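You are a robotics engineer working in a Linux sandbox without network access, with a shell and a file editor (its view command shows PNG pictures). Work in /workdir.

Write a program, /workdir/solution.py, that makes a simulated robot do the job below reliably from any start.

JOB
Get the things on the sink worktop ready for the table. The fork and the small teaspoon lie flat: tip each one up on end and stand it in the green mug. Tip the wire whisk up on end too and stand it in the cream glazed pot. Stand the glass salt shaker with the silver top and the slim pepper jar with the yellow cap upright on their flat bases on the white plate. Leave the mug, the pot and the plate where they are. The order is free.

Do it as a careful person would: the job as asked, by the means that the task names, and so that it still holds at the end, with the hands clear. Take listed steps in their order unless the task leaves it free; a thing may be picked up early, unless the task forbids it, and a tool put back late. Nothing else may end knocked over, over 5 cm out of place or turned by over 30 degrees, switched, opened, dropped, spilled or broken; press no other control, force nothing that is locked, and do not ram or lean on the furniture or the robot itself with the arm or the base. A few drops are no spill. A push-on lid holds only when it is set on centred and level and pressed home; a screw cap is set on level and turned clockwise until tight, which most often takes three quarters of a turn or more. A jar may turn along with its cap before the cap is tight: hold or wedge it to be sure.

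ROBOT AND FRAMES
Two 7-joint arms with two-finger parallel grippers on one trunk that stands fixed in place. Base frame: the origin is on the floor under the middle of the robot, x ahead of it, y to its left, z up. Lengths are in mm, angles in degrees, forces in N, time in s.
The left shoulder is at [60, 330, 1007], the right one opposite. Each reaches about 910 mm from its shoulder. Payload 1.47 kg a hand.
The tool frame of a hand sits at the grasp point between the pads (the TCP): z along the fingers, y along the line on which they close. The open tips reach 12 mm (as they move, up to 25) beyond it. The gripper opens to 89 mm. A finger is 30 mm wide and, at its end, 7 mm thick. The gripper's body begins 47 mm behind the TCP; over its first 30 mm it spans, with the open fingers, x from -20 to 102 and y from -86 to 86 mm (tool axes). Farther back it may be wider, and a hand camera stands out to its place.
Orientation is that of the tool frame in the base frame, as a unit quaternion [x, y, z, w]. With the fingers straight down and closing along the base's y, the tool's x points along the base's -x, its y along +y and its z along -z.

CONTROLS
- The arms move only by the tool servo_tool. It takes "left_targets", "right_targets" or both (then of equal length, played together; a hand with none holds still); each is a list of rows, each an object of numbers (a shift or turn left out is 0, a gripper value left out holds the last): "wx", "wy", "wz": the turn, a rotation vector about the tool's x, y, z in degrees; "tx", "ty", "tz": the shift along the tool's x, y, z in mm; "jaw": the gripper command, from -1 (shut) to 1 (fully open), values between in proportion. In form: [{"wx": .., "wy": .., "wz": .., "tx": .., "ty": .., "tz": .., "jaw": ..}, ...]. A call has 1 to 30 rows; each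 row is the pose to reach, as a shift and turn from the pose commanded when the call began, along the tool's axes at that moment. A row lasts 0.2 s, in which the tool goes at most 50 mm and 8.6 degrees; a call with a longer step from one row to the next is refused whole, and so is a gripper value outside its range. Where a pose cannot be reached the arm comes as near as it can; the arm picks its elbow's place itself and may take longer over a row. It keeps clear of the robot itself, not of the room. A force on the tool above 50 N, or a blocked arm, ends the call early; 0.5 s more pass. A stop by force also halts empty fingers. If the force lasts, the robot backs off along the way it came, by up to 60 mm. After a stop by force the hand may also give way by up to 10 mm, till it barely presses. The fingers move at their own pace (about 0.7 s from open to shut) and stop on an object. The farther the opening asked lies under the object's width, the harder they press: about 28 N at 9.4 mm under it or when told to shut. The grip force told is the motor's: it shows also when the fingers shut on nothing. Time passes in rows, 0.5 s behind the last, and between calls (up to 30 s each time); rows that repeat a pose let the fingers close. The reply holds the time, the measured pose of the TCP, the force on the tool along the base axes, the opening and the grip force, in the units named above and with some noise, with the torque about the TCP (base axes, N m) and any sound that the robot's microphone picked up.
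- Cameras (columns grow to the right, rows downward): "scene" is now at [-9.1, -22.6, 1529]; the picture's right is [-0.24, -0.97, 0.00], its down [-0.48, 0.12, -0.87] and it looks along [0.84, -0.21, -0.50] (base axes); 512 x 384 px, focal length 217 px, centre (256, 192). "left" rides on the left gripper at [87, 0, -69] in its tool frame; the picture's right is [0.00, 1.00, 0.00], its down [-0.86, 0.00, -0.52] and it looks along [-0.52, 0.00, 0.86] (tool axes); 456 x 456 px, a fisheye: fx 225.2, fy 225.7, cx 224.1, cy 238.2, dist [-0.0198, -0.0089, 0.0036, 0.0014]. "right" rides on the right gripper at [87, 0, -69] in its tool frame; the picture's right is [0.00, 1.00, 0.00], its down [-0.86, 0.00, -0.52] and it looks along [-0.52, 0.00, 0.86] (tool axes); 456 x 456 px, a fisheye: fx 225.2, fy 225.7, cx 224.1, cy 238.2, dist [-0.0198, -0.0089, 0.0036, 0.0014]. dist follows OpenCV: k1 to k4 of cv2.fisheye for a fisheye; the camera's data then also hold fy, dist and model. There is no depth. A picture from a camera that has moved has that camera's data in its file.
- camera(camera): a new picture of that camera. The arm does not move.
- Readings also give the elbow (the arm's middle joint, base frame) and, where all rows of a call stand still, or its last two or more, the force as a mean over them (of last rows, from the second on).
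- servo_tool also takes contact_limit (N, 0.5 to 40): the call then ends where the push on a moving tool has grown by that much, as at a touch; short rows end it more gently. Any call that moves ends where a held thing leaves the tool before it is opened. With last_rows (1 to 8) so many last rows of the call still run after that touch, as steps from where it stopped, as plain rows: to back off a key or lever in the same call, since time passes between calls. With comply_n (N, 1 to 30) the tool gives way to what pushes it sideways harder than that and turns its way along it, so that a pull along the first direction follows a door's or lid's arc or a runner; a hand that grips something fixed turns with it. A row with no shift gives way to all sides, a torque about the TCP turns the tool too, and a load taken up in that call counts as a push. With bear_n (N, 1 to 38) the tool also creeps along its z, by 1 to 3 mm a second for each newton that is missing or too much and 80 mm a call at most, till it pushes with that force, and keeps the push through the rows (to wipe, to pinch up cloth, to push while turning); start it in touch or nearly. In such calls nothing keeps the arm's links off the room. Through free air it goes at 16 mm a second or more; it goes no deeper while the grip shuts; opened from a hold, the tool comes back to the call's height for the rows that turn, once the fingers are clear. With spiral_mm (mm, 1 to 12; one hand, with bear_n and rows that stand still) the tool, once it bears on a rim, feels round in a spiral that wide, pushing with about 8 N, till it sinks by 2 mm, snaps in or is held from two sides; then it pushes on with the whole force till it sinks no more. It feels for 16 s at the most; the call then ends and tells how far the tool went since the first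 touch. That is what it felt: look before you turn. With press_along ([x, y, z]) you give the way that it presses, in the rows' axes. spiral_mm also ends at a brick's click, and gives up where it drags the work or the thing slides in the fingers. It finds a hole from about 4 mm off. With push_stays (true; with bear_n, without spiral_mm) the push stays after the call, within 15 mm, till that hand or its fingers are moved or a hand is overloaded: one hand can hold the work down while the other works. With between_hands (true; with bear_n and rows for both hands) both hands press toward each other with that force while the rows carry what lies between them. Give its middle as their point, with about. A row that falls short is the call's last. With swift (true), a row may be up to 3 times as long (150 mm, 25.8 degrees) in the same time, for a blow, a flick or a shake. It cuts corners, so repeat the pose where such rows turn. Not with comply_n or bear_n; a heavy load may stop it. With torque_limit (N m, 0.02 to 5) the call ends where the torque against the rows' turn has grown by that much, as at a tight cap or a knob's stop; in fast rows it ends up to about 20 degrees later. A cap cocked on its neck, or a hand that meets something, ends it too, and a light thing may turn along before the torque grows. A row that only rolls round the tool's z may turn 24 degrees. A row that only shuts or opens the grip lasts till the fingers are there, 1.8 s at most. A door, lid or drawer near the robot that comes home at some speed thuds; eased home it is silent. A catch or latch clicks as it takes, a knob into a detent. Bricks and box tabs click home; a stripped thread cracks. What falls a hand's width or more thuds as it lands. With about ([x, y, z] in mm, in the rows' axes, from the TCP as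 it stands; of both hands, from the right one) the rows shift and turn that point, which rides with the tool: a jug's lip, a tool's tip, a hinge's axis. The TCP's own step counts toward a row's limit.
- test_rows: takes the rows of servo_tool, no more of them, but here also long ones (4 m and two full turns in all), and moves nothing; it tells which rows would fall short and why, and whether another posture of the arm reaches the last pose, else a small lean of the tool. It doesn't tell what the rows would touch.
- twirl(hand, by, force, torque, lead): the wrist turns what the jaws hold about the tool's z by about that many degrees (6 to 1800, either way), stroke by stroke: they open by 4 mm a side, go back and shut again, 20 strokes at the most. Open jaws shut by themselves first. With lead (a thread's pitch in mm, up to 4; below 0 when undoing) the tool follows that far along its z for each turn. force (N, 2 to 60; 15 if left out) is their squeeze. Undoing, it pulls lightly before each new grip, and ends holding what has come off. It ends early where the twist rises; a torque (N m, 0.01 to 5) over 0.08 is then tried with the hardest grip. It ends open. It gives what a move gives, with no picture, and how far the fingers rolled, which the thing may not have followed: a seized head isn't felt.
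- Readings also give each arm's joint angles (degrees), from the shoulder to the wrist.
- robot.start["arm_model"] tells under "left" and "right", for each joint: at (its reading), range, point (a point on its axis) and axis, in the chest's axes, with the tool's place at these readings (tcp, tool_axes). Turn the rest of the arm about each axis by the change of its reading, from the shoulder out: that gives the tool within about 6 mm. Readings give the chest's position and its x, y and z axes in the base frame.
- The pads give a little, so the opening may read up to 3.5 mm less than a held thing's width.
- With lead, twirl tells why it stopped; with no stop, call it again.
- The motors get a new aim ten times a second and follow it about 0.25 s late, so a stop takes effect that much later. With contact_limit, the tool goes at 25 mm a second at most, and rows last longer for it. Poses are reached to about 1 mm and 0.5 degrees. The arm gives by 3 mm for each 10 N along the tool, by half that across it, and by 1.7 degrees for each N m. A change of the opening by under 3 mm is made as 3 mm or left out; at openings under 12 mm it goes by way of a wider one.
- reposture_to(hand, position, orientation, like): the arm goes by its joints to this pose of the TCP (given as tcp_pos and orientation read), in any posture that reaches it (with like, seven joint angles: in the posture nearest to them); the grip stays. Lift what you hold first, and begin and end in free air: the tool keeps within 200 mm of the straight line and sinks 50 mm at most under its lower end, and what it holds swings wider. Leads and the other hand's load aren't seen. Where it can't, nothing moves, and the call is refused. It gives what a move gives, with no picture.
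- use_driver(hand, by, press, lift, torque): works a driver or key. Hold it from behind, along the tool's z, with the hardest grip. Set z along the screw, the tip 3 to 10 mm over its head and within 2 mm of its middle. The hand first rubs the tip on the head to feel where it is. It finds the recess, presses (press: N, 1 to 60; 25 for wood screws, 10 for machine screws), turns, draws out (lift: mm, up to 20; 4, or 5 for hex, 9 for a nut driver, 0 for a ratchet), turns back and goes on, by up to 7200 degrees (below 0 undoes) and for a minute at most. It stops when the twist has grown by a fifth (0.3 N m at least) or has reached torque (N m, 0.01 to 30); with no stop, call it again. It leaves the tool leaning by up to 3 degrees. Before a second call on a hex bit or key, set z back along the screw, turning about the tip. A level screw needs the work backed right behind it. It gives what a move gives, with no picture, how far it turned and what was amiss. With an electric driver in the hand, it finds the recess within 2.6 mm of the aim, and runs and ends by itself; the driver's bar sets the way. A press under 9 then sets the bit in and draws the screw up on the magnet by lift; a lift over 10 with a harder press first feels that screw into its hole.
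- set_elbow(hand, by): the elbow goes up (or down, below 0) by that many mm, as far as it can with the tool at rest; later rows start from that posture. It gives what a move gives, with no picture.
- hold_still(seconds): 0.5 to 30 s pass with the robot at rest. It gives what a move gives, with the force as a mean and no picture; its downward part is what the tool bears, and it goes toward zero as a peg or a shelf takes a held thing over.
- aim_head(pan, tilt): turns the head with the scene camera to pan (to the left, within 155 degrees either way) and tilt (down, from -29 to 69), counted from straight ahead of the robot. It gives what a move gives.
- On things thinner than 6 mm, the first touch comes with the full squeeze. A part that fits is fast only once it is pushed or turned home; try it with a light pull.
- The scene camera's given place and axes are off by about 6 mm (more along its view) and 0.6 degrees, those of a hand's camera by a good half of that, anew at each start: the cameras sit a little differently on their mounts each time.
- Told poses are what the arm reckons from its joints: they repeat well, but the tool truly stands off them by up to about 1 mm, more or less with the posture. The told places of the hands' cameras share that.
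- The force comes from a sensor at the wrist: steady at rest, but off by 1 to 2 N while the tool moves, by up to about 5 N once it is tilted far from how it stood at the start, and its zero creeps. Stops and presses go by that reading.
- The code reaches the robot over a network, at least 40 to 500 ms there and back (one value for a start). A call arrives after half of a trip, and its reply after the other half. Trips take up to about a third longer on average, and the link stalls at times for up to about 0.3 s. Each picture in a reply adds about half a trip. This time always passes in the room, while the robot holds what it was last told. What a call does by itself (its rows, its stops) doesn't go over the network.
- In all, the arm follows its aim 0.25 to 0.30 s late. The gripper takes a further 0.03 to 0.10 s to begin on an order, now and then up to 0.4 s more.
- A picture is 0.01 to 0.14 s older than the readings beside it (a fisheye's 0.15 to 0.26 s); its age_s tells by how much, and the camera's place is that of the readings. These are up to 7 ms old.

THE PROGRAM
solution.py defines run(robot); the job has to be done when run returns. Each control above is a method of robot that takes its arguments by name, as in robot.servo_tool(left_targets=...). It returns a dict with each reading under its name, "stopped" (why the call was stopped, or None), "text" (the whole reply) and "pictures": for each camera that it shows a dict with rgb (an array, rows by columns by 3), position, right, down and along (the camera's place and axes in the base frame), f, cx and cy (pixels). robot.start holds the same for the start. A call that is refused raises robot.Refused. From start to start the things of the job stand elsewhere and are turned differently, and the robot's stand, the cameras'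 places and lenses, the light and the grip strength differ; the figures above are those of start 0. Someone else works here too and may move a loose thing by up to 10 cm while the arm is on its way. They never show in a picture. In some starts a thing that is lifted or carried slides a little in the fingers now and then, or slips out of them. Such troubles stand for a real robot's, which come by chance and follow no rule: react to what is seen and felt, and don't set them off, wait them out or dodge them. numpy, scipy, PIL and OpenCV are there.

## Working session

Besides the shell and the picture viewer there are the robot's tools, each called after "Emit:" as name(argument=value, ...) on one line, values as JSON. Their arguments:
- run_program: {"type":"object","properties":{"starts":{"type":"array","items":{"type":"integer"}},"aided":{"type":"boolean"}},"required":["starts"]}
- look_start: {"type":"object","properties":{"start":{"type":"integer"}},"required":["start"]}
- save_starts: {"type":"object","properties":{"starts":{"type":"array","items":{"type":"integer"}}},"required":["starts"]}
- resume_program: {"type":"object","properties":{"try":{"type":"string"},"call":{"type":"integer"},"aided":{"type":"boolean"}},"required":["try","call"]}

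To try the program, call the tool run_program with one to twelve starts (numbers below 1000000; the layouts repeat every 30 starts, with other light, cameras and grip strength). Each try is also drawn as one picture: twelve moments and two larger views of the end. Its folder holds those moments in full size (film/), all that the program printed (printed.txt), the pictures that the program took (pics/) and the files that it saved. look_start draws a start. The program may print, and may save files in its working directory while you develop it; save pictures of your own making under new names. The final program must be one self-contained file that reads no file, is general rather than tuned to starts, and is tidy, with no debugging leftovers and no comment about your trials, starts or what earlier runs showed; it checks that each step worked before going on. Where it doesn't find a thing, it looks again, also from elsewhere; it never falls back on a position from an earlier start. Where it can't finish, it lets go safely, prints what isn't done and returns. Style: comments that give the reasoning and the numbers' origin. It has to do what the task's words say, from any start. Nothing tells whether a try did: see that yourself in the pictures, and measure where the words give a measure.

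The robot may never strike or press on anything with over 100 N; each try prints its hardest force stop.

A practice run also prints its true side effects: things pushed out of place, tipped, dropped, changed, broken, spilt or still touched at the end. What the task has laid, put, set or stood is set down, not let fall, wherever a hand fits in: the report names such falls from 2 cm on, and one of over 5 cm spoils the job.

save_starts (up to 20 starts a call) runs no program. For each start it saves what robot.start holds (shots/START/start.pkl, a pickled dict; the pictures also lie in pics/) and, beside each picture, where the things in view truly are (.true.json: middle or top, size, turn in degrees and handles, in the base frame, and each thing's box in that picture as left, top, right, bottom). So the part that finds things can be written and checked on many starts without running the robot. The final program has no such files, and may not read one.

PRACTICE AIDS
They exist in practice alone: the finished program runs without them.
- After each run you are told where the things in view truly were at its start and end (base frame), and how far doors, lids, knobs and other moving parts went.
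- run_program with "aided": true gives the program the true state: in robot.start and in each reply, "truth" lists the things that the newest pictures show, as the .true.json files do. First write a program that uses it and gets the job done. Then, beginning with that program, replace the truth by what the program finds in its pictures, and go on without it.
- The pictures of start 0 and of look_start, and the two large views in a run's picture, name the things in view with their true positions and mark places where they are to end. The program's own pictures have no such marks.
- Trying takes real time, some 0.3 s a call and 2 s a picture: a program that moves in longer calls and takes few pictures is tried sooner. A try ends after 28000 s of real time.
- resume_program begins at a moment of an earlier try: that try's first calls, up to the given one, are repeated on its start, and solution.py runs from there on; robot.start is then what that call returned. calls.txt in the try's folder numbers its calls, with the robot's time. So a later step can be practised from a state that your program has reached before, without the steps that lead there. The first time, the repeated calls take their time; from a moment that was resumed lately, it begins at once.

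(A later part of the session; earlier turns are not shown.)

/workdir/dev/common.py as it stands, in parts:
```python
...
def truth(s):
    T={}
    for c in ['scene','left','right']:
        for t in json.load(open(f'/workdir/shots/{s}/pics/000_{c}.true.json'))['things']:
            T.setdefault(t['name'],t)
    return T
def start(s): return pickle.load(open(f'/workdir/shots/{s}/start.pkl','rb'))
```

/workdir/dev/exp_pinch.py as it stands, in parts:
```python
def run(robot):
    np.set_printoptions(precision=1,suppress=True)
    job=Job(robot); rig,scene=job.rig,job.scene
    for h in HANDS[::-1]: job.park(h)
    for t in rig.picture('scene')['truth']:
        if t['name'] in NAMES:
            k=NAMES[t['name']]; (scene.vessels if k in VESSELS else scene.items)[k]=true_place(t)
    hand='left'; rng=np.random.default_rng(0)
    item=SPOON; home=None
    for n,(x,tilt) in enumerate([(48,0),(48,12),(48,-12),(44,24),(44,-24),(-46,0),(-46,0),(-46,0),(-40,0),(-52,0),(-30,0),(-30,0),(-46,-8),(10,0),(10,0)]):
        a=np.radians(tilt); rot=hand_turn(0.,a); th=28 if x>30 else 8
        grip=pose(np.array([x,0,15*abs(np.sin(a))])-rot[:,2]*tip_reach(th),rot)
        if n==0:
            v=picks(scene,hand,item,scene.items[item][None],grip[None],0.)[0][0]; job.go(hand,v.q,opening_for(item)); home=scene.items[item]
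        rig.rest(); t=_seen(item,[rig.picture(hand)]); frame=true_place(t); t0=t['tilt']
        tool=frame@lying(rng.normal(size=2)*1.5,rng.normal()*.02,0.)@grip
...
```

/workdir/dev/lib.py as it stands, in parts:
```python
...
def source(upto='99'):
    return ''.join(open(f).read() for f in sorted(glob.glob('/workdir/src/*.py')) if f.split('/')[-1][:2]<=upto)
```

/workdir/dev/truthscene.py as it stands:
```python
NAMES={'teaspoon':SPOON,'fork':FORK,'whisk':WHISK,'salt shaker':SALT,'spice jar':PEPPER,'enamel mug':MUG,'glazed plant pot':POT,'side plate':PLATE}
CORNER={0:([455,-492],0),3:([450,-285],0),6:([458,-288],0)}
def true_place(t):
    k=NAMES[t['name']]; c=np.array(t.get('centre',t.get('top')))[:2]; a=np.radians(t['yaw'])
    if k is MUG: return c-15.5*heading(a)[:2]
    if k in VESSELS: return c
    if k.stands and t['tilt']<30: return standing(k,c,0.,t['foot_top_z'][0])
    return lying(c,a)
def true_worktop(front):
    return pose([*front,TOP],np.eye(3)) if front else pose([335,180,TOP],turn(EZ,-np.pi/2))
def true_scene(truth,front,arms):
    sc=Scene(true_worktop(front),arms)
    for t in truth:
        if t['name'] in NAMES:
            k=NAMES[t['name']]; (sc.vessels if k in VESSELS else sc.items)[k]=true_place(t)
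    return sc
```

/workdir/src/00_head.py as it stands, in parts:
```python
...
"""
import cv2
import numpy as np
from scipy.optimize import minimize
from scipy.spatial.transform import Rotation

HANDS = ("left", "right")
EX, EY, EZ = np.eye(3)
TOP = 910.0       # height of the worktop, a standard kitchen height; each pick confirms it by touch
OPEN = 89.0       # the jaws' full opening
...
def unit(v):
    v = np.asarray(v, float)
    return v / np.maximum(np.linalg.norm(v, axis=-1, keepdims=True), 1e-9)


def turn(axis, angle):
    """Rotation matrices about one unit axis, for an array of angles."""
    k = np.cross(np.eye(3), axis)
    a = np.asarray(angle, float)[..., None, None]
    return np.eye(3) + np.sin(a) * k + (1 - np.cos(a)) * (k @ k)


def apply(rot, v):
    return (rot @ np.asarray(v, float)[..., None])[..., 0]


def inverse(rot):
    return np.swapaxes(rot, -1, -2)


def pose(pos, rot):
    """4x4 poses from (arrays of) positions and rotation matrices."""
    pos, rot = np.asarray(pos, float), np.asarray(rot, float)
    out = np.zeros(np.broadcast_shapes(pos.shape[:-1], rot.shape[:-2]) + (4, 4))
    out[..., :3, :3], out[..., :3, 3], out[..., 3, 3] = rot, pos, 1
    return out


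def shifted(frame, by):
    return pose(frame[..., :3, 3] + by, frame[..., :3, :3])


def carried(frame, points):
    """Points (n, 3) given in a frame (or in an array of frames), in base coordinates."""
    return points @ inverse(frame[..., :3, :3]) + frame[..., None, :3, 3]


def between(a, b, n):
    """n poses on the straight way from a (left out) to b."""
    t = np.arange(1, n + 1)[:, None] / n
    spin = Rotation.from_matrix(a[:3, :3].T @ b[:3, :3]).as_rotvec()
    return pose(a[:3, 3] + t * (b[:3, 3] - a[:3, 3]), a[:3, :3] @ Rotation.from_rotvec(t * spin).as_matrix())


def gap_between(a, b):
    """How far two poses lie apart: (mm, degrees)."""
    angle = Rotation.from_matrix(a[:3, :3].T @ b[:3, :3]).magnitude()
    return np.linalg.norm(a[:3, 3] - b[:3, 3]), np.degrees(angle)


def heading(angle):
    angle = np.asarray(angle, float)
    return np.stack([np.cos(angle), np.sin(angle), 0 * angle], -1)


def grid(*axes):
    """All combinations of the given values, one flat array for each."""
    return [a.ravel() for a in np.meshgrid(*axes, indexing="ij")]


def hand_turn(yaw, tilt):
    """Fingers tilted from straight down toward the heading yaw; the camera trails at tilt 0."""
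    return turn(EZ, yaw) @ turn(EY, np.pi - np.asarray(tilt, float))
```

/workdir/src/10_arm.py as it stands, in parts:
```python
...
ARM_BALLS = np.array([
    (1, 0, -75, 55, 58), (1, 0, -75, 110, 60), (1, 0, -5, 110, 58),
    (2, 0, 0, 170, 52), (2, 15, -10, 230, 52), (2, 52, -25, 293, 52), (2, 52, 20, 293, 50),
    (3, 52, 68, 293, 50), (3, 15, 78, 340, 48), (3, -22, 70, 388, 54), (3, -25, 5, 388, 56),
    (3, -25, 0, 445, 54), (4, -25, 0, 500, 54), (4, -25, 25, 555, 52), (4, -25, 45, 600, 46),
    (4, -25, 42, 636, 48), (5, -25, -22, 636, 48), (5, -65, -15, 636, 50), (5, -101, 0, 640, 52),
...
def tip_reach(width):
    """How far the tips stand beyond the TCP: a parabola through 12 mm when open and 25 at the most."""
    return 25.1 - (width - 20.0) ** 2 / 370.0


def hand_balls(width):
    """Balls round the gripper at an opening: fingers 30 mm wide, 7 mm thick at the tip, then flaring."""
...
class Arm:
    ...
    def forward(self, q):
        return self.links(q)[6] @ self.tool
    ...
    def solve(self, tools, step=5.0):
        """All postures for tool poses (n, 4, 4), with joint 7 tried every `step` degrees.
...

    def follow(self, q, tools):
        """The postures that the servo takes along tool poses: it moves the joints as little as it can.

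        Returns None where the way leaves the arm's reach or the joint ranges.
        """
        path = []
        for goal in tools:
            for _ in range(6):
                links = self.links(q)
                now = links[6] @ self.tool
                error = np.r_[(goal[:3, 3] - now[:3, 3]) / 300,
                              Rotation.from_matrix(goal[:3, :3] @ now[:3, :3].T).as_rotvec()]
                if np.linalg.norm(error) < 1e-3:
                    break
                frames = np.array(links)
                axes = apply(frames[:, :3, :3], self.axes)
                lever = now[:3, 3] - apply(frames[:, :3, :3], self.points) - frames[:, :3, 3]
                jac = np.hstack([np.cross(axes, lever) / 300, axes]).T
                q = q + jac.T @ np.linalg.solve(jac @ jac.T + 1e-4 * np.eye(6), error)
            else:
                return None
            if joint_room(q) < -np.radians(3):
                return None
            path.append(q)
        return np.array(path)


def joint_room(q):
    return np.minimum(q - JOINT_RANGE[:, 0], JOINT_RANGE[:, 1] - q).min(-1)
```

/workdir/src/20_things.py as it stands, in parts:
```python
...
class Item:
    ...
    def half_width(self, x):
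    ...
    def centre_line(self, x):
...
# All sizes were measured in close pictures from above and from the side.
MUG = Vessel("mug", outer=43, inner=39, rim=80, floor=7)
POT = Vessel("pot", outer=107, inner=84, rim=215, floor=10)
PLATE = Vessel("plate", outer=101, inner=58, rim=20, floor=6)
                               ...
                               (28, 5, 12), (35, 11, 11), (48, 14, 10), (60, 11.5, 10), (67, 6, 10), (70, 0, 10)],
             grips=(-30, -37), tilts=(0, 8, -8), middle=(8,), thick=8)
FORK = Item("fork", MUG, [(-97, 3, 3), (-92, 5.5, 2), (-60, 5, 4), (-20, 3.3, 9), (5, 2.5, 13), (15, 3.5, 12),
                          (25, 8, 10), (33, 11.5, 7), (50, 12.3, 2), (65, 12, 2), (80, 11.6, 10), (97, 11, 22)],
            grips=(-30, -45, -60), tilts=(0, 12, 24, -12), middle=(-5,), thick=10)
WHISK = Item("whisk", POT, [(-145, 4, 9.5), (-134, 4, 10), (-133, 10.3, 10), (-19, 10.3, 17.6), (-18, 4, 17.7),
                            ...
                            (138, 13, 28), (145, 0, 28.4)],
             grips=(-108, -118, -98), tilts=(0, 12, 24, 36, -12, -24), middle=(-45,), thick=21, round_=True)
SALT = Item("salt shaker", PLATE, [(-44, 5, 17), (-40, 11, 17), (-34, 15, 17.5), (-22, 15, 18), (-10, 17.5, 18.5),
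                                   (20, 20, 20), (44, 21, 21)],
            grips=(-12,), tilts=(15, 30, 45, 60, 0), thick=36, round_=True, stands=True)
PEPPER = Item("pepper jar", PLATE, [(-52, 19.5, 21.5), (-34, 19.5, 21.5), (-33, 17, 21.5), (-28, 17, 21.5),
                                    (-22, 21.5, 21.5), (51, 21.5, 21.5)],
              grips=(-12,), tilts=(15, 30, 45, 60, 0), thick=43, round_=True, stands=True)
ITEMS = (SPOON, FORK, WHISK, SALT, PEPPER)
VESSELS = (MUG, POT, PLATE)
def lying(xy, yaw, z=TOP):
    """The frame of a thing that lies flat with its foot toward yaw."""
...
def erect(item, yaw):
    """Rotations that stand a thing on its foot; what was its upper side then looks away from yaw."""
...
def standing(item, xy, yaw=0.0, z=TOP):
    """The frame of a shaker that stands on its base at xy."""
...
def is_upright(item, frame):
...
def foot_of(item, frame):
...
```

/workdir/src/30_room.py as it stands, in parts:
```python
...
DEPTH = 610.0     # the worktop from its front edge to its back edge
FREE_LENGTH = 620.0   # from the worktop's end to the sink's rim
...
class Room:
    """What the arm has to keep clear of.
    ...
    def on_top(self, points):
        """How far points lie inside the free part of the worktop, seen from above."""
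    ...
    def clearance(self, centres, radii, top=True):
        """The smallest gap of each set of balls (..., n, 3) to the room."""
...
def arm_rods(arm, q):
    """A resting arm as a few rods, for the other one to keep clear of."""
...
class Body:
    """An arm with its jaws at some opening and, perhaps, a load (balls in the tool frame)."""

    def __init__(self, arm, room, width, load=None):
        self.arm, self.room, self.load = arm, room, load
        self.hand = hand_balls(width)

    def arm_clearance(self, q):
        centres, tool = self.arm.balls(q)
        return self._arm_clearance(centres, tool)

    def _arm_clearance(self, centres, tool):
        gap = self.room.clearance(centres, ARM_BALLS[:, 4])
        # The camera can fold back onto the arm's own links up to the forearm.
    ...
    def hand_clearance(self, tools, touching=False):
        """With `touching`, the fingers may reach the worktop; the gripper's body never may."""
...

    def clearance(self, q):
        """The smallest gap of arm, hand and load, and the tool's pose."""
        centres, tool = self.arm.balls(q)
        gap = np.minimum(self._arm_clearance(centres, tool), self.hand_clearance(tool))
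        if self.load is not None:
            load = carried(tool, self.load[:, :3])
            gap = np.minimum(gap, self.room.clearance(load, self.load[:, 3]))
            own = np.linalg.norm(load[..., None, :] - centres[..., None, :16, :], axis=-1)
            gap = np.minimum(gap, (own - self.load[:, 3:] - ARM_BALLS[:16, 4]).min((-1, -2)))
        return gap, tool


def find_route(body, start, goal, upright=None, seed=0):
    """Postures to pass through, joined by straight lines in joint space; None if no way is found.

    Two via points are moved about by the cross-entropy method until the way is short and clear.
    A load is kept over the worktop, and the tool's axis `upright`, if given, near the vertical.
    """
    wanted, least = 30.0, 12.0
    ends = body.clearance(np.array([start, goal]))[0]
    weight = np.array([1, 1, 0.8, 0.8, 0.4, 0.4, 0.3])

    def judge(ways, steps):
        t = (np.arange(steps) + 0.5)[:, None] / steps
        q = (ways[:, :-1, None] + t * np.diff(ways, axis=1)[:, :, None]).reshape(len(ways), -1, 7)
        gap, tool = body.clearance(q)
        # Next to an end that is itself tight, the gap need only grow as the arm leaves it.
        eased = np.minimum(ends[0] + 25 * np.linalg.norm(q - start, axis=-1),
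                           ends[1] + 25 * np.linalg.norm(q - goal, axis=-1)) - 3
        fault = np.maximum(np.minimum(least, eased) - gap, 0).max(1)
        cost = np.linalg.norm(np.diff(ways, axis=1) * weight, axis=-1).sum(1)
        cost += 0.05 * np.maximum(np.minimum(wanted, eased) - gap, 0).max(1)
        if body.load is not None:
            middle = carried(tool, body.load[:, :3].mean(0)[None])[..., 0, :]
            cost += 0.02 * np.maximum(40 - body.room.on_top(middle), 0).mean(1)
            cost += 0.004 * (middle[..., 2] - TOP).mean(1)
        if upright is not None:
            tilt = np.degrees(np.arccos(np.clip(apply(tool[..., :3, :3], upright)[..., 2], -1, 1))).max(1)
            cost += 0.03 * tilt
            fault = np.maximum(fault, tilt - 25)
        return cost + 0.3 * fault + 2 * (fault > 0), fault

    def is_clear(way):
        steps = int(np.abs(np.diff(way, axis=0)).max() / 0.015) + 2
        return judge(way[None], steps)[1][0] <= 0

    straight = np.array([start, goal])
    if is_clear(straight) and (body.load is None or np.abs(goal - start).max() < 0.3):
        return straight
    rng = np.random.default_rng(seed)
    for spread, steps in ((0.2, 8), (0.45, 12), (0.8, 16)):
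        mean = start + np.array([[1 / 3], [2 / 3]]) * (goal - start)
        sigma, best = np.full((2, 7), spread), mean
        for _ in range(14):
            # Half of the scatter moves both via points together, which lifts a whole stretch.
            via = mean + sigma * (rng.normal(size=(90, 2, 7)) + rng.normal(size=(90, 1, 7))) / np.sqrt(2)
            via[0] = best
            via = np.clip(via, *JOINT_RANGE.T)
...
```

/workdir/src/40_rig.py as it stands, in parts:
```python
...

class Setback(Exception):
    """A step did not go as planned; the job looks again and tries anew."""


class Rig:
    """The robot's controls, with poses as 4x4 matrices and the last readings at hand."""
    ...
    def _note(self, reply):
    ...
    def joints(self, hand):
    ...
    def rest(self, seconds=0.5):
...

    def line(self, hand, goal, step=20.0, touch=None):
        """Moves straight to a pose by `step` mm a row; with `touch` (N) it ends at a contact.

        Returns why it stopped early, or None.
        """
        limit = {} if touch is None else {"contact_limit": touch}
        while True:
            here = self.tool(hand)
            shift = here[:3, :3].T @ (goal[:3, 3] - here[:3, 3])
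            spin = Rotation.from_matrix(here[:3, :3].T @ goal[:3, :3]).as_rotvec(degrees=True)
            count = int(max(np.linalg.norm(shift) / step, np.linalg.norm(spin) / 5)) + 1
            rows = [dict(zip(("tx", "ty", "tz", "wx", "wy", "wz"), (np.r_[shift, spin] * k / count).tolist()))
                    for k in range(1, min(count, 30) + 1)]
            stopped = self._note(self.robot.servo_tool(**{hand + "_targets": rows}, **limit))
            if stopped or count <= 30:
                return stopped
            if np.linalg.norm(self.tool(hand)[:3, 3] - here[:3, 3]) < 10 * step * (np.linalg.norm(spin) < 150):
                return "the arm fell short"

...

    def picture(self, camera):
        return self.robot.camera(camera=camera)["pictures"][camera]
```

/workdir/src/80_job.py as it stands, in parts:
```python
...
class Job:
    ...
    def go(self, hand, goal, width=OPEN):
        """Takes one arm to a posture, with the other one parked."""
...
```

```bash
cd /workdir && python3 - <<'E'
p='src/10_arm.py'; s=open(p).read()
a=s.index('    def follow(self'); b=s.index('def joint_room')
s=s[:a]+'''    def follow(self, q, tools):
        """The postures that the servo takes along tool poses (..., n, 4, 4): it moves the joints as little as it can.

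        Also returns whether the way stays within the arm's reach and the joint ranges.
        """
        q = np.broadcast_to(q, tools.shape[:-3] + (7,))
        least_room = np.minimum(joint_room(q), 0) - np.radians(3)
        path = []
        for goal in np.moveaxis(tools, -3, 0):
            for _ in range(2):
                links = np.stack(self.links(q), -3)
                now = links[..., 6, :, :] @ self.tool
                twist = np.cross(now[..., :3, :3], goal[..., :3, :3], axis=-2).sum(-1) / 2
                error = np.concatenate([(goal - now)[..., :3, 3] / 300, twist], -1)
                axes = apply(links[..., :3, :3], self.axes)
                lever = now[..., None, :3, 3] - apply(links[..., :3, :3], self.points) - links[..., :3, 3]
                jac = np.concatenate([np.cross(axes, lever) / 300, axes], -1)
                q = q + (jac @ np.linalg.solve(inverse(jac) @ jac + 1e-4 * np.eye(6), error[..., None]))[..., 0]
            path.append(q)
        path = np.stack(path, -2)
        short = np.linalg.norm((self.forward(path) - tools)[..., :3, 3], axis=-1).max(-1)
        return path, (short < 2) & (joint_room(path).min(-1) > least_room)


'''+s[b:]
open(p,'w').write(s)

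p='src/00_head.py'; s=open(p).read()
s=s.replace('''    """Rotation matrices about one unit axis, for an array of angles."""''','''    """Rotation matrices about one unit axis, for an array of angles."""''')
s=s.replace('''def heading(angle):''','''def row_lengths(tools, step):
    """The steps between poses (..., n, 4, 4), in servo rows of `step` mm or 7 degrees (8.6 are allowed)."""
    shift = np.linalg.norm(np.diff(tools[..., :3, 3], axis=-2), axis=-1)
    cos = ((tools[..., 1:, :3, :3] * tools[..., :-1, :3, :3]).sum((-1, -2)) - 1) / 2
    return np.maximum(shift / step, np.degrees(np.arccos(np.clip(cos, -1, 1))) / 7)


def as_rows(tools, step):
    """Evenly spaced poses, one for each servo row, along the way through `tools`; the first is left out."""
    tools = np.asarray(tools)
    at = np.r_[0, np.cumsum(row_lengths(tools, step) + 1e-6)]
    t = np.linspace(0, at[-1], int(at[-1]) + 2)[1:]
    rot = Slerp(at, Rotation.from_matrix(tools[:, :3, :3]))(t).as_matrix()
    return pose(np.stack([np.interp(t, at, tools[:, k, 3]) for k in range(3)], -1), rot)


def heading(angle):''')
a=s.index('def between('); b=s.index('def gap_between')
s=s[:a]+s[b:]
s=s.replace('import Rotation\n','import Rotation, Slerp\n')
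s=s.replace('''def grid(*axes):''','''def ramp(x):
    """Rises smoothly from 0 at x = 0 to 1 at x = 1."""
    x = np.clip(x, 0, 1)
    return x * x * (3 - 2 * x)


def grid(*axes):''')
open(p,'w').write(s)

p='src/30_room.py'; s=open(p).read()
s=s.replace('''    def clearance(self, q):
        """The smallest gap of arm, hand and load, and the tool's pose."""
        centres, tool = self.arm.balls(q)
        gap = np.minimum(self._arm_clearance(centres, tool), self.hand_clearance(tool))
        if self.load is not None:
            load = carried(tool, self.load[:, :3])
            gap = np.minimum(gap, self.room.clearance(load, self.load[:, 3]))
            own = np.linalg.norm(load[..., None, :] - centres[..., None, :16, :], axis=-1)
            gap = np.minimum(gap, (own - self.load[:, 3:] - ARM_BALLS[:16, 4]).min((-1, -2)))
        return gap, tool
''','''    def clearance(self, q):
        """The smallest gap of arm and hand."""
        centres, tool = self.arm.balls(q)
        return np.minimum(self._arm_clearance(centres, tool), self.hand_clearance(tool))

    def can_follow(self, q, *tools, least=8.0):
        """The posture after the servo's straight moves through the tool poses; None if the arm cannot make them."""
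        path, fine = self.arm.follow(q, as_rows([self.arm.forward(q), *tools], 25))
        gap = self.arm_clearance(np.vstack([q, path]))
        return path[-1] if fine and gap.min() > min(least, gap[0] - 1) else None
''')
s=s.replace('''    """An arm with its jaws at some opening and, perhaps, a load (balls in the tool frame)."""

    def __init__(self, arm, room, width, load=None):
        self.arm, self.room, self.load = arm, room, load
''','''    """An arm with its jaws at some opening, in a room."""

    def __init__(self, arm, room, width):
        self.arm, self.room = arm, room
''')
s=s.replace('def find_route(body, start, goal, upright=None, seed=0):','def find_route(body, start, goal):')
s=s.replace("    A load is kept over the worktop, and the tool's axis `upright`, if given, near the vertical.\n","")
s=s.replace("ends = body.clearance(np.array([start, goal]))[0]","ends = body.clearance(np.array([start, goal]))").replace("gap, tool = body.clearance(q)","gap = body.clearance(q)")
a=s.index('        if body.load is not None:'); b=s.index('        return cost + 0.3 * fault')
s=s[:a]+s[b:]
s=s.replace("if is_clear(straight) and (body.load is None or np.abs(goal - start).max() < 0.3):","if is_clear(straight):").replace("default_rng(seed)","default_rng(0)")
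s=s.replace("wanted, least = 30.0, 12.0","wanted, least = 35.0, 15.0")
open(p,'w').write(s)

p='src/40_rig.py'; s=open(p).read()
a=s.index('    def line(self'); b=s.index('    def picture(')
s=s[:a]+'''    def glide(self, hand, tools, step=20.0, touch=None):
        """Moves the tool through poses at `step` mm a row; with `touch` (N) it ends at a contact.

        Returns why it stopped early, or None.
        """
        limit = {} if touch is None else {"contact_limit": touch}
        poses = as_rows([self.tool(hand), *tools], step)
        # 24 rows turn by less than half a turn, so a row's rotation vector is never in doubt.
        for part in np.array_split(poses, (len(poses) + 23) // 24):
            moves = np.linalg.inv(self.tool(hand)) @ part
            rows = np.c_[moves[:, :3, 3], Rotation.from_matrix(moves[:, :3, :3]).as_rotvec(degrees=True)]
            rows = [dict(zip(("tx", "ty", "tz", "wx", "wy", "wz"), row)) for row in rows.tolist()]
            stopped = self._note(self.robot.servo_tool(**{hand + "_targets": rows}, **limit))
            if stopped:
                return stopped
            off, turned = gap_between(self.tool(hand), part[-1])
            if off > 8 or turned > 4:
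                return "the arm fell short"
        return None

    def line(self, hand, goal, step=20.0, touch=None):
        return self.glide(hand, [goal], step, touch)

    def swing(self, hand, goal, splits=2):
        """Moves straight in joint space; a move that the robot refuses is tried in halves."""
        tool = self.arms[hand].forward(goal)
        try:
            stopped = self._note(self.robot.reposture_to(
                hand=hand, position=tool[:3, 3].tolist(), like=np.degrees(goal).tolist(),
                orientation=Rotation.from_matrix(tool[:3, :3]).as_quat().tolist()))
        except self.robot.Refused as refusal:
            if splits == 0:
                raise Setback(f"the {hand} arm refused a move: {refusal}")
            self.swing(hand, (self.joints(hand) + goal) / 2, splits - 1)
            return self.swing(hand, goal, splits - 1)
        if stopped:
            raise Setback(stopped)
        # With the upper arm upright, joints 1 and 3 may trade some 20 degrees without moving the elbow.
        if np.abs(self.joints(hand) - goal).max() > np.radians(25):
            raise Setback(f"the {hand} arm took another posture than was asked")

    def travel(self, hand, body, way):
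        """Follows a route in legs so short that the robot has no cause to seek a way of its own."""
        t = np.linspace(0, 1, 9)[:, None]
        for a, b in zip(way[:-1], way[1:]):
            for legs in range(1, 6):
                stops = a + np.linspace(0, 1, legs + 1)[:, None] * (b - a)
                tools = body.arm.forward(stops[:-1, None] + t * (b - a) / legs)
                tcp = tools[..., :3, 3]
                astray = np.linalg.norm(tcp - (tcp[:, :1] + t * (tcp[:, -1:] - tcp[:, :1])), axis=-1).max()
                sunk = (np.minimum(tcp[:, 0, 2], tcp[:, -1, 2]) - tcp[..., 2].min(1)).max()
                if astray < 100 and sunk < 25:     # half of what reposture_to allows itself
                    break
            for stop, leg in zip(stops[1:], tools):
                if stop[5] > WRIST_BENT or body.can_follow(self.joints(hand), *leg[1:]) is None:
                    self.swing(hand, stop)
                elif stopped := self.glide(hand, leg[1:], step=40):
                    raise Setback(stopped)

'''+s[b:]
s=s.replace('''class Setback(Exception):''','''# With joint 6 bent backward, reposture_to may take another posture than it is asked for.
# It is therefore aimed only at postures with joint 6 above this; the servo does the rest.
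WRIST_BENT = np.radians(10)


class Setback(Exception):''')
open(p,'w').write(s)
E
cat > src/50_plan.py <<'E'
# --------------------------------------------------------------------------- what is known of the scene

class Scene:
    """Where things are believed to be."""

    def __init__(self, worktop, arms):
        self.worktop, self.arms = worktop, arms
        self.vessels = {}     # vessel -> xy of its middle
        self.items = {}       # item -> frame
        self.placed = set()   # items that are in or on their vessel
        self.parked = {hand: parking_posture(arm, worktop) for hand, arm in arms.items()}

    def spot(self, x, y):
        """Points on the worktop, from its own coordinates."""
        return carried(self.worktop, np.c_[x, y, 0 * np.asarray(x)])

    def drums(self, without=()):
        """The vessels as upright drums: x, y, radius, top."""
        drums = [(*xy, vessel.outer, vessel.rim) for vessel, xy in self.vessels.items() if vessel not in without]
        if MUG in self.vessels and MUG not in without:      # its handle reaches 75 mm from the middle
            drums.append((*self.vessels[MUG], 75, MUG.rim - 8))
        return drums

    def room(self, hand, without=(), bare=None, other=None):
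        """The obstacles for one arm, with the other one parked or in the posture `other`.

        Things `without` are left out, and the hand may dip into the mouth of the vessel `bare`.
        """
        drums, rods = self.drums([*without, bare]), []
        if len(self.vessels) < len(VESSELS):    # until they are found, the tallest may stand anywhere
            drums.append((*self.spot(305, 310)[0, :2], 440, POT.rim))
        if bare is not None:
            xy, half = self.vessels[bare], (bare.outer - bare.inner) / 2
            ring = np.r_[xy, bare.rim - half] + heading(np.arange(13) * np.pi / 6) * (bare.inner + half)
            rods += [np.r_[a, b, half] for a, b in zip(ring[:-1], ring[1:])]
            drums.append((*xy, 75 if bare is MUG else bare.outer, bare.rim - 2 * half - 5))
        for item, frame in self.items.items():
            if item not in without:
                rods += item.rods(frame)
        idle = other_hand(hand)
        return Room(self.worktop, drums, rods + arm_rods(self.arms[idle], self.parked[idle] if other is None else other))

    def body(self, hand, width, **which):
        return Body(self.arms[hand], self.room(hand, **which), width)

    def terrain(self, without):
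        """All that stands on the worktop but one item, as upright drums."""
        drums = [np.array(self.drums())]
        for item, frame in self.items.items():
            if item is not without:
                centres, radii = carried(frame, item.balls[:, :3]), item.balls[:, 3]
                drums.append(np.c_[centres[:, :2], radii + 3, centres[:, 2] + radii])
        return np.vstack(drums).astype(np.float32)


def other_hand(hand):
    return HANDS[hand == "left"]


def parking_posture(arm, worktop):
    """The hand high in front of its own shoulder, as far out as the fence allows."""
    x, y, z, yaw, tilt = grid([200, 280, 360], [210, 270, 330], [1350, 1450], np.radians([0, 30]), np.radians([0, 25]))
    index, q = arm.solve(pose(np.c_[x, arm.side * y, z], hand_turn(-arm.side * yaw, tilt)))
    gap = Body(arm, Room(worktop), OPEN).clearance(q)
    cost = (0.06 * np.maximum(40 - gap, 0) + (0.001 * x - 0.006 * y - 0.002 * z)[index]
            + 0.3 * np.linalg.norm(q - arm.home, axis=1) + 3 * np.maximum(np.radians(14) - joint_room(q), 0))
    return q[np.argmin(cost)]


# --------------------------------------------------------------------------- choosing grips and places

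HOVER = 75.0      # the hand waits this far over a grip: the tips are then above the tallest shaker
BACK_OFF = 55.0   # the open fingers draw back this far, which frees the thickest thing
CLEAR = 12.0      # a load passes this far over things: three times the error of their measured places
LEAN = np.radians(20)   # enough that a utensil comes to rest against the rim on the side that was chosen


def opening_for(item):
    """13 mm of room on each side of the thing, less than the gap between cutlery laid side by side."""
    return item.thick + 26.0


def release_for(item):
    """On the plate the other shaker is near, so the jaws open by only 7 mm a side."""
    return item.thick + 14.0 if item.stands else opening_for(item)


def grips_for(item, upright, anywhere=False):
    """Tool poses in the thing's frame, and what speaks against each.

    With `anywhere`, they are grips that serve only to move it on the worktop.
    """
    reach = tip_reach(item.thick)
    if upright:
        tilt, x = grid(np.radians([0, 20, 35, 50, -20, -35, -50, -65]), item.grips)
        rot = inverse(erect(item, 0.0)) @ hand_turn(0.0, tilt)
        # The pads' middle lies some 14 mm behind the tips.
        return pose(item.centre_line(x) - rot[:, :, 2] * (reach - 14), rot), 0.5 * np.abs(tilt) + 0.2 * (tilt < 0)
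    places, tilts = (item.middle, range(-48, 49, 12)) if anywhere else (item.grips, item.tilts)
    tilt, flip, rank = grid(np.radians(tilts), [0, 1], np.arange(len(places)))
    rot = hand_turn(0.0, tilt) @ turn(EZ, np.pi * flip)
    # A thin handle is pinched with the tips' lower corner on the worktop, a thick one about its axis.
    tip = item.centre_line(np.array(places, float)[rank]) + rot[:, :, 2] * 12 * item.round
    tip[:, 2] = np.maximum(tip[:, 2] * item.round, 15 * np.abs(np.sin(tilt)) + 3 * item.round)
    # Tilted pads hold less of a handle; with the camera over the handle's end the hand can come lower.
    cost = 0.4 * (tilt / np.abs(tilt).max()) ** 2 + 0.4 * flip * (not anywhere) + 0.2 * rank
    return pose(tip - rot[:, :, 2] * reach, rot), cost


def leaning_places(item, scene):
    """Frames in which a utensil has its foot on the vessel's floor and its handle just short of the rim."""
    vessel = item.vessel
    yaw, side = grid(np.radians(np.arange(0, 360, 15)), np.radians(np.arange(0, 360, 30)))
    toward = yaw + np.pi + side      # side 0 leans toward the hand
    rot = turn(EZ, toward) @ turn(EY, LEAN) @ turn(EZ, -toward) @ erect(item, yaw)
    skin = (item.skin() - item.foot) @ inverse(rot)
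    rise = vessel.floor - skin[..., 2].min(1)
    inside = skin[..., 2] + rise[:, None] < vessel.rim + 2
    # Slide it toward the rim, leaving a fifth of the radius: a handle that wedges there pushes the vessel away.
    along = (skin * heading(toward)[:, None]).sum(-1)
    across = (skin * heading(toward + np.pi / 2)[:, None]).sum(-1)
    slack = np.sqrt(np.maximum((0.8 * vessel.inner) ** 2 - across ** 2, 0)) - along
    slide = np.where(inside, slack, np.inf).min(1)
    foot = np.r_[scene.vessels[vessel], 0] + heading(toward) * slide[:, None] + rise[:, None] * EZ
    frames = pose(foot - apply(rot, item.foot), rot)
    # Flat cutlery rests best on its face; leaning on its edge it rolls over first.
    cost = (0.0 if item.round else 0.4) * np.abs(np.sin(side))
    for other in scene.placed:
        if other.vessel is vessel and other is not item:
            cost = cost + 0.1 * np.maximum(8 - way_down_gap(item, frames, other, scene.items[other]), 0)
    return frames, cost


def way_down_gap(item, frames, other, other_frame):
    """How near a thing comes to another while it is lowered into its place."""
    own, theirs = carried(frames, item.skin()), carried(other_frame, other.skin())
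    d = own[:, :, None] - theirs
    d[..., 2] = np.maximum(d[..., 2], 0)     # on the way it passes through all higher places
    return np.linalg.norm(d, axis=-1).min((1, 2))


def plate_places(item, scene):
    """Frames in which a shaker stands on the plate's flat middle, with room for the other one."""
    # 30 mm from the middle the base stays 7 mm inside the flat, and two opposite shakers are 17 mm apart.
    where, yaw = grid(np.radians(np.arange(0, 360, 45)), np.radians(np.arange(0, 360, 20)))
    xy = scene.vessels[PLATE] + 30 * heading(where)[:, :2]
    gap = np.full(len(xy), np.inf)
    for other, frame in scene.items.items():
        if other is not item:
            balls = np.linalg.norm(xy[:, None] - carried(frame, other.balls[:, :3])[:, :2], axis=-1) - other.balls[:, 3]
            gap = np.minimum(gap, balls.min(1) - item.half_width(item.ends[1]))
    cost = 0.1 * np.maximum(20 - gap, 0)
    if not any(other.stands for other in scene.placed - {item}):
        # The first one goes to the far side, out of the way of the hand that brings the second.
        cost += 1 - heading(where)[:, :2] @ unit(scene.vessels[PLATE])
    return standing(item, xy, yaw, PLATE.floor)[gap > 7], cost[gap > 7]


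def places_for(item, scene):
    return plate_places(item, scene) if item.stands else leaning_places(item, scene)


def within_reach(arm, tools):
    """Joint 7's axis passes the wrist 247 mm behind the TCP and 76 mm from its centre, which reaches 646 mm."""
    return np.linalg.norm(tools[:, :3, 3] - 247 * tools[:, :3, 2] - arm.shoulder, axis=1) < 722


def good_postures(body, tools, keep=3, step=7.5, bent=WRIST_BENT):
    """The best few postures for each tool pose: index of the pose, posture, and what speaks against it."""
    near = np.flatnonzero(within_reach(body.arm, tools))
    index, q = body.arm.solve(tools[near], step)
    # Unfolded postures with the elbow up are the easiest to get into and out of.
    plain = (np.abs(q[:, 0]) < np.radians(110)) & (np.abs(q[:, 2]) < np.radians(120)) & (q[:, 5] > bent)
    index, q = near[index[plain]], q[plain]
    gap = body.arm_clearance(q) if len(q) else np.zeros(0)
    cost = (0.04 * np.maximum(35 - gap, 0) + 3 * np.maximum(np.radians(14) - joint_room(q), 0)
            + 0.12 * (q[:, 0] ** 2 + q[:, 2] ** 2) + 0.04 * q[:, 4] ** 2)
    order = np.lexsort((cost, index))
    order = order[gap[order] > 12]
    rank = np.arange(len(order)) - np.searchsorted(index[order], index[order])
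    # Neighbours in cost are nearly the same posture, so every third is taken.
    order = order[(rank % 3 == 0) & (rank < 3 * keep)]
    return index[order], q[order], cost[order]


class Visit:
    """The hand comes down from `above`, where q is a good posture, to `tool`, and leaves for `away`."""

    def __init__(self, body, frame, tool, above, away, q, cost):
        self.body, self.frame, self.tool, self.above, self.away = body, frame, tool, above, away
        self.q, self.cost = q, cost

    @cached_property
    def posture(self):
        """The posture at `tool`, or None if the arm cannot go there and away."""
        q = self.body.can_follow(self.q, self.tool)
        return None if q is None or self.body.can_follow(q, self.away) is None else q


def visits(body, frames, grips, cost, rise, away, most, bent):
    """For each grip, the best visits to any of the frames; `away` gives the pose to leave for."""
    f, g = grid(np.arange(len(frames)), np.arange(len(grips)))
    tools = frames[f] @ grips[g]
    cost = np.broadcast_to(cost, (len(frames), len(grips))).ravel()
    live = np.flatnonzero(within_reach(body.arm, tools))
    gap = body.hand_clearance(tools[live], touching=True)
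    live, gap = live[gap > 2], gap[gap > 2]
    for others in (away(tools[live]), shifted(tools[live], 0.3 * rise * EZ), shifted(tools[live], rise * EZ)):
        gap = np.minimum(gap, body.hand_clearance(others, touching=True))
    live, gap = live[gap > 2], gap[gap > 2]
    solvable = np.unique(body.arm.solve(tools[live], 10.0)[0])
    live, gap = live[solvable], gap[solvable]
    index, q, total = good_postures(body, shifted(tools[live], rise * EZ), bent=bent)
    total = total + cost[live[index]] + 0.05 * np.maximum(12 - gap[index], 0)
    found = [[] for _ in grips]
    for k in np.argsort(total):
        n = live[index[k]]
        if len(found[g[n]]) < most:
            found[g[n]].append(Visit(body, frames[f[n]], tools[n], shifted(tools[n], rise * EZ), away(tools[n]),
                                     q[k], total[k]))
    return found


def picks(scene, hand, item, frames, grips, cost, most=40):
    body = scene.body(hand, opening_for(item), without=[item])
    return visits(body, frames, grips, cost, HOVER, lambda t: shifted(t, 30 * EZ), most, WRIST_BENT)


def settings(scene, hand, item, frames, grips, cost, vessel):
    """Visits that set the thing down in the given frames: in its vessel, or (None) on the worktop."""
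    body = scene.body(hand, release_for(item), without=[item], bare=vessel if vessel in (MUG, POT) else None)
    rise = CLEAR + (vessel.rim - vessel.floor if vessel else 0)
    return visits(body, frames, grips, cost[:, None], rise, lambda t: shifted(t, -BACK_OFF * t[..., :3, 2]), 80, -np.pi)


def pairings(takes, puts, start):
    """(cost, grip's index, take, put) for the likeliest pairs with the same grip."""
    pairs = []
    for g, (some_takes, some_puts) in enumerate(zip(takes, puts)):
        if some_takes and some_puts:
            qa, qb = np.array([v.q for v in some_takes]), np.array([v.q for v in some_puts])
            first = [v.cost for v in some_takes] + 0.05 * np.linalg.norm(qa - start, axis=1)
            cost = first[:, None] + [v.cost for v in some_puts] + 0.25 * np.linalg.norm(qa[:, None] - qb, axis=-1)
            # The best put for each take and the other way round, so that one bad visit does not spoil all.
            chosen = {(a, b) for a, b in enumerate(cost.argmin(1))} | {(a, b) for b, a in enumerate(cost.argmin(0))}
            pairs += [(cost[a, b], g, some_takes[a], some_puts[b]) for a, b in sorted(chosen)]
    return pairs


# --------------------------------------------------------------------------- carrying

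CARRY_STEP = 25.0     # mm a row, that is 125 mm a second: too slow to topple a shaker that slips


def lift_over(terrain, centres, radii):
    """How far each set of balls (..., n, 3) has to be raised to pass over all the drums."""
    p, radii = centres.astype(np.float32), (radii + CLEAR).astype(np.float32)
    need = TOP + radii - p[..., 2]
    for x, y, radius, top in terrain:
        under = radii ** 2 - np.maximum(np.hypot(p[..., 0] - x, p[..., 1] - y) - radius, 0) ** 2
        need = np.where(under > 0, np.maximum(need, top + np.sqrt(np.abs(under)) - p[..., 2]), need)
    return need.max(-1)


def fall_risk(scene, terrain, item, frames):
    """Roughly the chance that a thing which slips out in these frames ends beyond recovery."""
    middle = carried(frames, item.balls[:, :3].mean(0)[None])[..., 0, :]
    drop = np.maximum(middle[..., 2] - TOP - (45 if item.stands else 10), 0)
    scatter = 12 + (0.6 if item.stands else 0.25) * drop
    reach = np.min([np.linalg.norm((middle - arm.shoulder)[..., :2], axis=-1) for arm in scene.arms.values()], 0)
    crowd = (np.linalg.norm(middle[..., None, :2] - terrain[:, :2], axis=-1) - terrain[:, 2]).min(-1)
    # Over the edge all is lost; beyond 820 mm or close to other things it is hard to take again.
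    return (expit(-Room(scene.worktop).on_top(middle) / scatter) + 0.6 * expit((reach - 820) / scatter)
            + 0.15 * expit((30 - crowd) / scatter) + (0.003 if item.stands else 0.0003) * drop)


def carry_ways(item, start, goal, count=160, steps=36):
    """Random ways from one frame to another at their own heights: a curve, a turn about the vertical, a tipping."""
    rng = np.random.default_rng(0)
    s = np.linspace(0, 1, steps)
    whole = Rotation.from_matrix(goal[:3, :3] @ start[:3, :3].T).as_quat()
    yaw = (2 * np.arctan2(whole[2], whole[3]) + np.pi) % (2 * np.pi) - np.pi
    tip = Rotation.from_matrix(turn(EZ, -yaw) @ goal[:3, :3] @ start[:3, :3].T).as_rotvec()
    # A far turn may have to go the other way round, to stay within the range of the wrist.
    yaw = yaw - 2 * np.pi * np.sign(yaw) * (abs(yaw) > 1.6) * (np.arange(count)[:, None] % 2)

    def timing():
        begin = rng.uniform(0, 0.55, (count, 1))
        return ramp((s - begin) / rng.uniform(0.4, 1 - begin))

    rot = turn(EZ, yaw * timing()) @ turn(unit(tip), np.linalg.norm(tip) * timing()) @ start[:3, :3]
    middle = item.balls[:, :3].mean(0)
    a, b = carried(start, middle[None])[0], carried(goal, middle[None])[0]
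    bends = rng.normal(size=(2, count, 1, 3)) * rng.uniform(0, 170, (count, 1, 1)) * [1, 1, 0]
    t = s[:, None]
    curve = a + t * (b - a) + 3 * t * (1 - t) * ((1 - t) * bends[0] + t * bends[1])
    return pose(curve - rot @ middle, rot), (np.arange(count) % 4 == 3)[:, None] * rng.uniform(0, 120, (count, 1)) * np.sin(np.pi * s)


def plan_carry(scene, item, grip, frame, q, put):
    """(cost, tool poses) from the posture q, with the thing in `frame`, to a pose over `put`; None if there is no way.

    A thing can slip at any moment. So it is kept low, and over open worktop where it can be taken again.
    """
    body, terrain = put.body, scene.terrain(item)
    frames, extra = carry_ways(item, frame, put.frame)
    balls = np.vstack([item.balls, np.c_[carried(grip, hand_balls(item.thick)[:, :3]), hand_balls(item.thick)[:, 3]]])
    height = frames[..., 2, 3] + lift_over(terrain, carried(frames, balls[:, :3]), balls[:, 3]) + extra
    height[:, 0] = np.maximum(height[:, 0], frame[2, 3])
    height[:, -1] = np.maximum(height[:, -1], put.frame[2, 3] + (put.above - put.tool)[2, 3])
    # Start each climb early enough, at a slope of two, and one step before the obstacle.
    run = np.cumsum(np.pad(CARRY_STEP * row_lengths(frames @ grip, CARRY_STEP), ((0, 0), (1, 0))), 1)
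    apart = np.maximum(np.abs(run[:, :, None] - run[:, None]) - run[:, -1:, None] / run.shape[1], 0)
    frames[..., 2, 3] = (height[:, None] - 2 * apart).max(-1)
    tools = np.concatenate([np.broadcast_to(frame @ grip, (len(frames), 1, 4, 4)), frames @ grip], 1)
    cost = (row_lengths(tools, CARRY_STEP) * (0.02 + 0.3 * fall_risk(scene, terrain, item, frames))).sum(1)
    cost += 100 * ~within_reach(body.arm, tools.reshape(-1, 4, 4)).reshape(len(tools), -1).all(1)
    # The safest ways, and some others in case that the arm can follow none of those.
    order = np.argsort(cost)
    order = np.r_[order[:20], order[20::7]]
    tools, cost = tools[order], cost[order]
    down = tools[:, -1:] + np.linspace(0, 1, 9)[1:, None, None] * (put.tool - tools[:, -1:])
    path, fine = body.arm.follow(q, np.concatenate([tools, down], 1))
    gap = body.arm_clearance(path[:, ::2]).min(1)
    cost += 0.04 * np.maximum(30 - gap, 0) + 4 * np.maximum(np.radians(8) - joint_room(path).min(1), 0)
    for k in [k for k in np.argsort(cost) if fine[k] and gap[k] > 8][:3]:
        if body.can_follow(q, *tools[k, 1:], put.tool, put.away) is not None:
            return cost[k], tools[k, 1:]
    return None


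# --------------------------------------------------------------------------- whole plans

class Plan:
    def __init__(self, hand, grip, take, put, vessel):
        self.hand, self.grip, self.take, self.put, self.vessel = hand, grip, take, put, vessel


def spins_of(item, frame):
    """The frames that look the same as this one: a standing shaker can be taken from any side."""
    if not is_upright(item, frame):
        return frame[None]
    foot = foot_of(item, frame)
    return standing(item, np.tile(foot[:2], (24, 1)), np.radians(np.arange(0, 360, 15)), foot[2])


def plan_between(scene, item, grips, grip_cost, frames, frame_cost, vessel):
    """How to take a thing where it is and set it down in one of the frames; None if neither arm can."""
    pairs = []
    for hand in HANDS:
        takes = picks(scene, hand, item, spins_of(item, scene.items[item]), grips, grip_cost)
        takes = [[v for v in some[:12] if v.posture is not None] for some in takes]
        usable = [g for g, some in enumerate(takes) if some]
        if usable:
            puts = settings(scene, hand, item, frames, grips[usable], frame_cost, vessel)
            found = pairings([takes[g] for g in usable], puts, scene.parked[hand])
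            pairs += [(cost, usable[g], take, put, hand) for cost, g, take, put in found]
    tried, plans = [], []
    for cost, g, take, put, hand in sorted(pairs, key=lambda pair: pair[0])[:600]:
        # Working out a carry takes a while, so pairs much like one already tried are passed over.
        key = np.r_[take.q, put.q, 9 * (hand == "left")]
        if any(np.abs(key - old).max() < 0.3 for old in tried) or put.posture is None:
            continue
        tried.append(key)
        carry = plan_carry(scene, item, grips[g], take.frame, take.posture, put)
        if carry is not None:
            plans.append((cost + carry[0], Plan(hand, grips[g], take, put, vessel)))
        if len(plans) == 4 or len(tried) == 14:
            break
    return min(plans, key=lambda plan: plan[0])[1] if plans else None


def plan_transfer(scene, item):
    """How to put a thing in its place in one go."""
    grips = grips_for(item, is_upright(item, scene.items[item]))
    return plan_between(scene, item, *grips, *places_for(item, scene), item.vessel)


def plan_relay(scene, item):
    """How to lay a thing on a free spot of the worktop from which it can be put in its place."""
    frame = scene.items[item]
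    upright = is_upright(item, frame)
    x, y, yaw = grid(np.arange(110, DEPTH - 80, 55), np.arange(90, FREE_LENGTH - 80, 55), np.radians(np.arange(0, 360, 30)))
    xy = scene.spot(x, y)[:, :2]
    spots = standing(item, xy, yaw) if upright else lying(xy, yaw)
    room, balls = scene.room("left", without=[item]), carried(spots, item.balls[:, :3])
    free = (room.on_top(balls).min(1) > 40) & (room.clearance(balls, item.balls[:, 3], top=False) > 25)
    spots = spots[free]
    grips, grip_cost = grips_for(item, upright)
    places, place_cost = places_for(item, scene)
    onward = []
    for hand in HANDS:
        puts = settings(scene, hand, item, places, grips, place_cost, item.vessel)
        usable = [g for g, some in enumerate(puts) if any(v.posture is not None for v in some[:10])]
        usable = sorted(usable, key=lambda g: grip_cost[g] + puts[g][0].cost)[:4]
        if usable:
            cost = np.array([grip_cost[g] + puts[g][0].cost for g in usable])
            for g, some in zip(usable, picks(scene, hand, item, spots, grips[usable], cost, 400)):
                ends = np.array([v.q for v in puts[g][:30]])
                onward += [(v.cost + 0.4 * np.linalg.norm(v.q - ends, axis=1).min(), v.frame) for v in some]
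    if not onward:
        return None
    onward.sort(key=lambda entry: entry[0])
    first = np.sort(np.unique(np.array([frame for _, frame in onward]), axis=0, return_index=True)[1])[:150]
    spot_cost, spots = (np.array([onward[k][column] for k in first]) for column in (0, 1))
    return plan_between(scene, item, *grips_for(item, upright, anywhere=True), spots, spot_cost, None)


E
python3 - <<'E'
p='/workdir/src/00_head.py'; s=open(p).read()
s=s.replace('import cv2\n','from functools import cached_property\n\nimport cv2\n').replace('import Rotation, Slerp\n','import Rotation, Slerp\nfrom scipy.special import expit\n')
open(p,'w').write(s)
p='/workdir/src/20_things.py'; s=open(p).read()
s=s.replace('grips=(-30, -37), tilts=(0, 8, -8), middle=(8,)','grips=(-32, -38), tilts=(0, 8, -8), middle=(8, -8)').replace('middle=(-5,)','middle=(-5, -35, -65)').replace('middle=(-45,)','middle=(-45, -80, -115)')
s=s.replace('thick=36,','middle=(0,), thick=36,').replace('thick=43,','middle=(0,), thick=43,').replace('rim=80, floor=7','rim=80, floor=5')
open(p,'w').write(s)
E
cd dev; cat > t_plan.py <<'E'
from common import *; import lib,time,sys; exec(lib.source('50')); exec(open('truthscene.py').read())
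np.set_printoptions(precision=0,suppress=True,linewidth=170)
class R0:
    def __init__(s,d): s.start=d
for s in map(int,sys.argv[1:]):
    d=start(s); rig=Rig(R0(d)); sc=true_scene(truth(s).values(),CORNER.get(s,[None])[0],rig.arms); out=[]
    for it in ITEMS:
      for n in range(3):
        t=time.time(); p=plan_transfer(sc,it) or plan_relay(sc,it)
        if p is None: out.append(it.name+' NONE'); del sc.items[it]; break
        c,tools=plan_carry(sc,it,p.grip,p.take.frame,p.take.posture,p.put)
        out.append('%s %s%s c%.1f n%d %.0fs'%(it.name[:2],p.hand[0],'' if p.vessel else ' RELAY',c,len(as_rows(tools,25)),time.time()-t))
        sc.items[it]=p.put.frame
        if p.vessel: sc.placed.add(it); break
    print(s,' | '.join(out),flush=True)
E
export OMP_NUM_THREADS=1; (timeout 550 python3 t_plan.py $(seq 0 14) > /tmp/a.txt 2>&1 & timeout 550 python3 t_plan.py $(seq 15 29) > /tmp/b.txt 2>&1; wait); cat /tmp/a.txt /tmp/b.txt
```

```text
0 te r c1.3 n21 2s | fo r c1.3 n17 4s | wh r c2.5 n28 2s | sa r c1.7 n10 2s | pe r c1.3 n10 2s
1 te l c3.0 n32 2s | fo l c1.8 n17 2s | wh r c2.8 n36 4s | sa r c1.8 n12 3s | pe r c1.2 n6 2s
2 te r c2.6 n31 4s | fo l c1.3 n17 3s | wh r c2.1 n24 2s | sa r c1.1 n11 3s | pe r c0.8 n6 2s
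3 te l c1.1 n18 2s | fo r c1.5 n20 5s | wh l c2.5 n28 3s | sa r c1.2 n9 2s | pe r c1.6 n10 1s
4 te l c1.9 n27 2s | fo l c1.6 n25 3s | wh r c2.5 n28 2s | sa r c1.0 n11 4s | pe l c1.0 n9 2s
5 te l c2.0 n32 2s | fo l c1.8 n19 2s | wh r c2.3 n25 3s | sa r c1.4 n14 3s | pe r c0.7 n7 3s
6 te r c1.2 n16 3s | fo r c1.2 n17 5s | wh l c2.8 n28 2s | sa l c1.5 n15 2s | pe r c1.2 n7 1s
7 te r c1.8 n26 2s | fo l c1.6 n26 4s | wh r c2.3 n25 2s | sa r c1.2 n11 3s | pe r c1.1 n9 2s
8 te l c1.7 n19 2s | fo l c1.6 n17 2s | wh r c2.8 n36 3s | sa r c0.9 n9 3s | pe r c0.7 n6 3s
9 te l c1.9 n16 2s | fo l c1.6 n17 2s | wh r c2.7 n27 2s | sa r c0.9 n10 3s | pe r c0.9 n9 2s
10 te l c2.3 n22 2s | fo l c2.3 n21 3s | wh r c2.6 n26 2s | sa r c1.0 n10 4s | pe r c1.4 n12 2s
11 te l c1.8 n20 1s | fo l c1.9 n24 2s | wh r c2.6 n27 2s | sa r c1.1 n15 3s | pe r c1.1 n11 2s
12 te l c1.6 n23 1s | fo l c1.8 n20 2s | wh r c2.5 n29 2s | sa r c1.1 n14 3s | pe r c1.2 n9 2s
13 te l c2.0 n18 1s | fo l c2.0 n17 2s | wh l RELAY c0.3 n12 3s | wh r c3.1 n28 2s | sa r c1.1 n14 3s | pe r c1.0 n12 2s
14 te l c1.2 n15 2s | fo l c1.3 n17 2s | wh r c2.3 n29 3s | sa r c1.1 n12 4s | pe r c0.7 n7 4s
15 te l c2.1 n25 2s | fo l c2.0 n30 3s | wh r c2.1 n27 2s | sa r c1.3 n11 3s | pe r c1.1 n8 2s
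16 te r c1.5 n18 2s | fo r c1.4 n17 3s | wh r RELAY c0.1 n5 4s | wh r c2.1 n27 2s | sa r c1.4 n9 3s | pe r c0.9 n9 2s
17 te l c2.3 n19 1s | fo l c4.4 n28 3s | wh l RELAY c0.3 n12 5s | wh r c2.6 n28 2s | sa r c1.1 n13 3s | pe l c0.9 n11 2s
18 te l c2.8 n32 2s | fo l c1.8 n20 3s | wh r c2.3 n25 2s | sa r c1.3 n12 3s | pe r c1.3 n11 3s
19 te l c2.9 n30 1s | fo l c1.9 n17 2s | wh r c2.5 n27 2s | sa r c1.2 n16 3s | pe r c0.9 n9 2s
20 te l c2.1 n16 1s | fo l c2.1 n18 2s | wh l RELAY c0.2 n7 4s | wh r c2.7 n25 2s | sa r c1.1 n14 3s | pe r c1.5 n9 3s
21 te l c1.6 n16 2s | fo l c1.7 n17 2s | wh r c2.6 n26 3s | sa r c0.9 n9 3s | pe r c1.1 n12 2s
22 te l c1.8 n23 1s | fo l c2.0 n20 2s | wh r c1.9 n25 2s | sa r c1.6 n18 3s | pe r c0.9 n6 2s
23 te r c1.8 n25 2s | fo l c2.1 n21 1s | wh r c2.3 n24 2s | sa r c1.0 n11 4s | pe r c0.8 n7 2s
24 te l c1.7 n25 1s | fo l c1.2 n17 3s | wh r c2.0 n24 2s | sa r c1.1 n10 3s | pe r c1.1 n9 2s
25 te l c2.2 n26 1s | fo l c2.5 n22 2s | wh r c2.9 n29 2s | sa r c0.8 n9 4s | pe r c0.8 n7 2s
26 te l RELAY c0.4 n8 2s | te l c1.5 n15 1s | fo l c1.7 n21 3s | wh r c2.6 n28 2s | sa r c1.2 n11 2s | pe r c1.2 n8 2s
27 te l c2.6 n26 2s | fo l c1.8 n18 2s | wh l RELAY c0.1 n4 3s | wh r c3.0 n28 2s | sa r c1.6 n10 3s | pe r c1.4 n9 2s
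28 te l c2.0 n22 2s | fo l c1.6 n21 2s | wh r c2.4 n29 2s | sa r c1.4 n10 1s | pe r c1.1 n5 2s
29 te l c1.1 n17 2s | fo l c0.9 n17 4s | wh r c2.0 n24 2s | sa r c1.0 n9 3s | pe r c1.1 n8 2s
```

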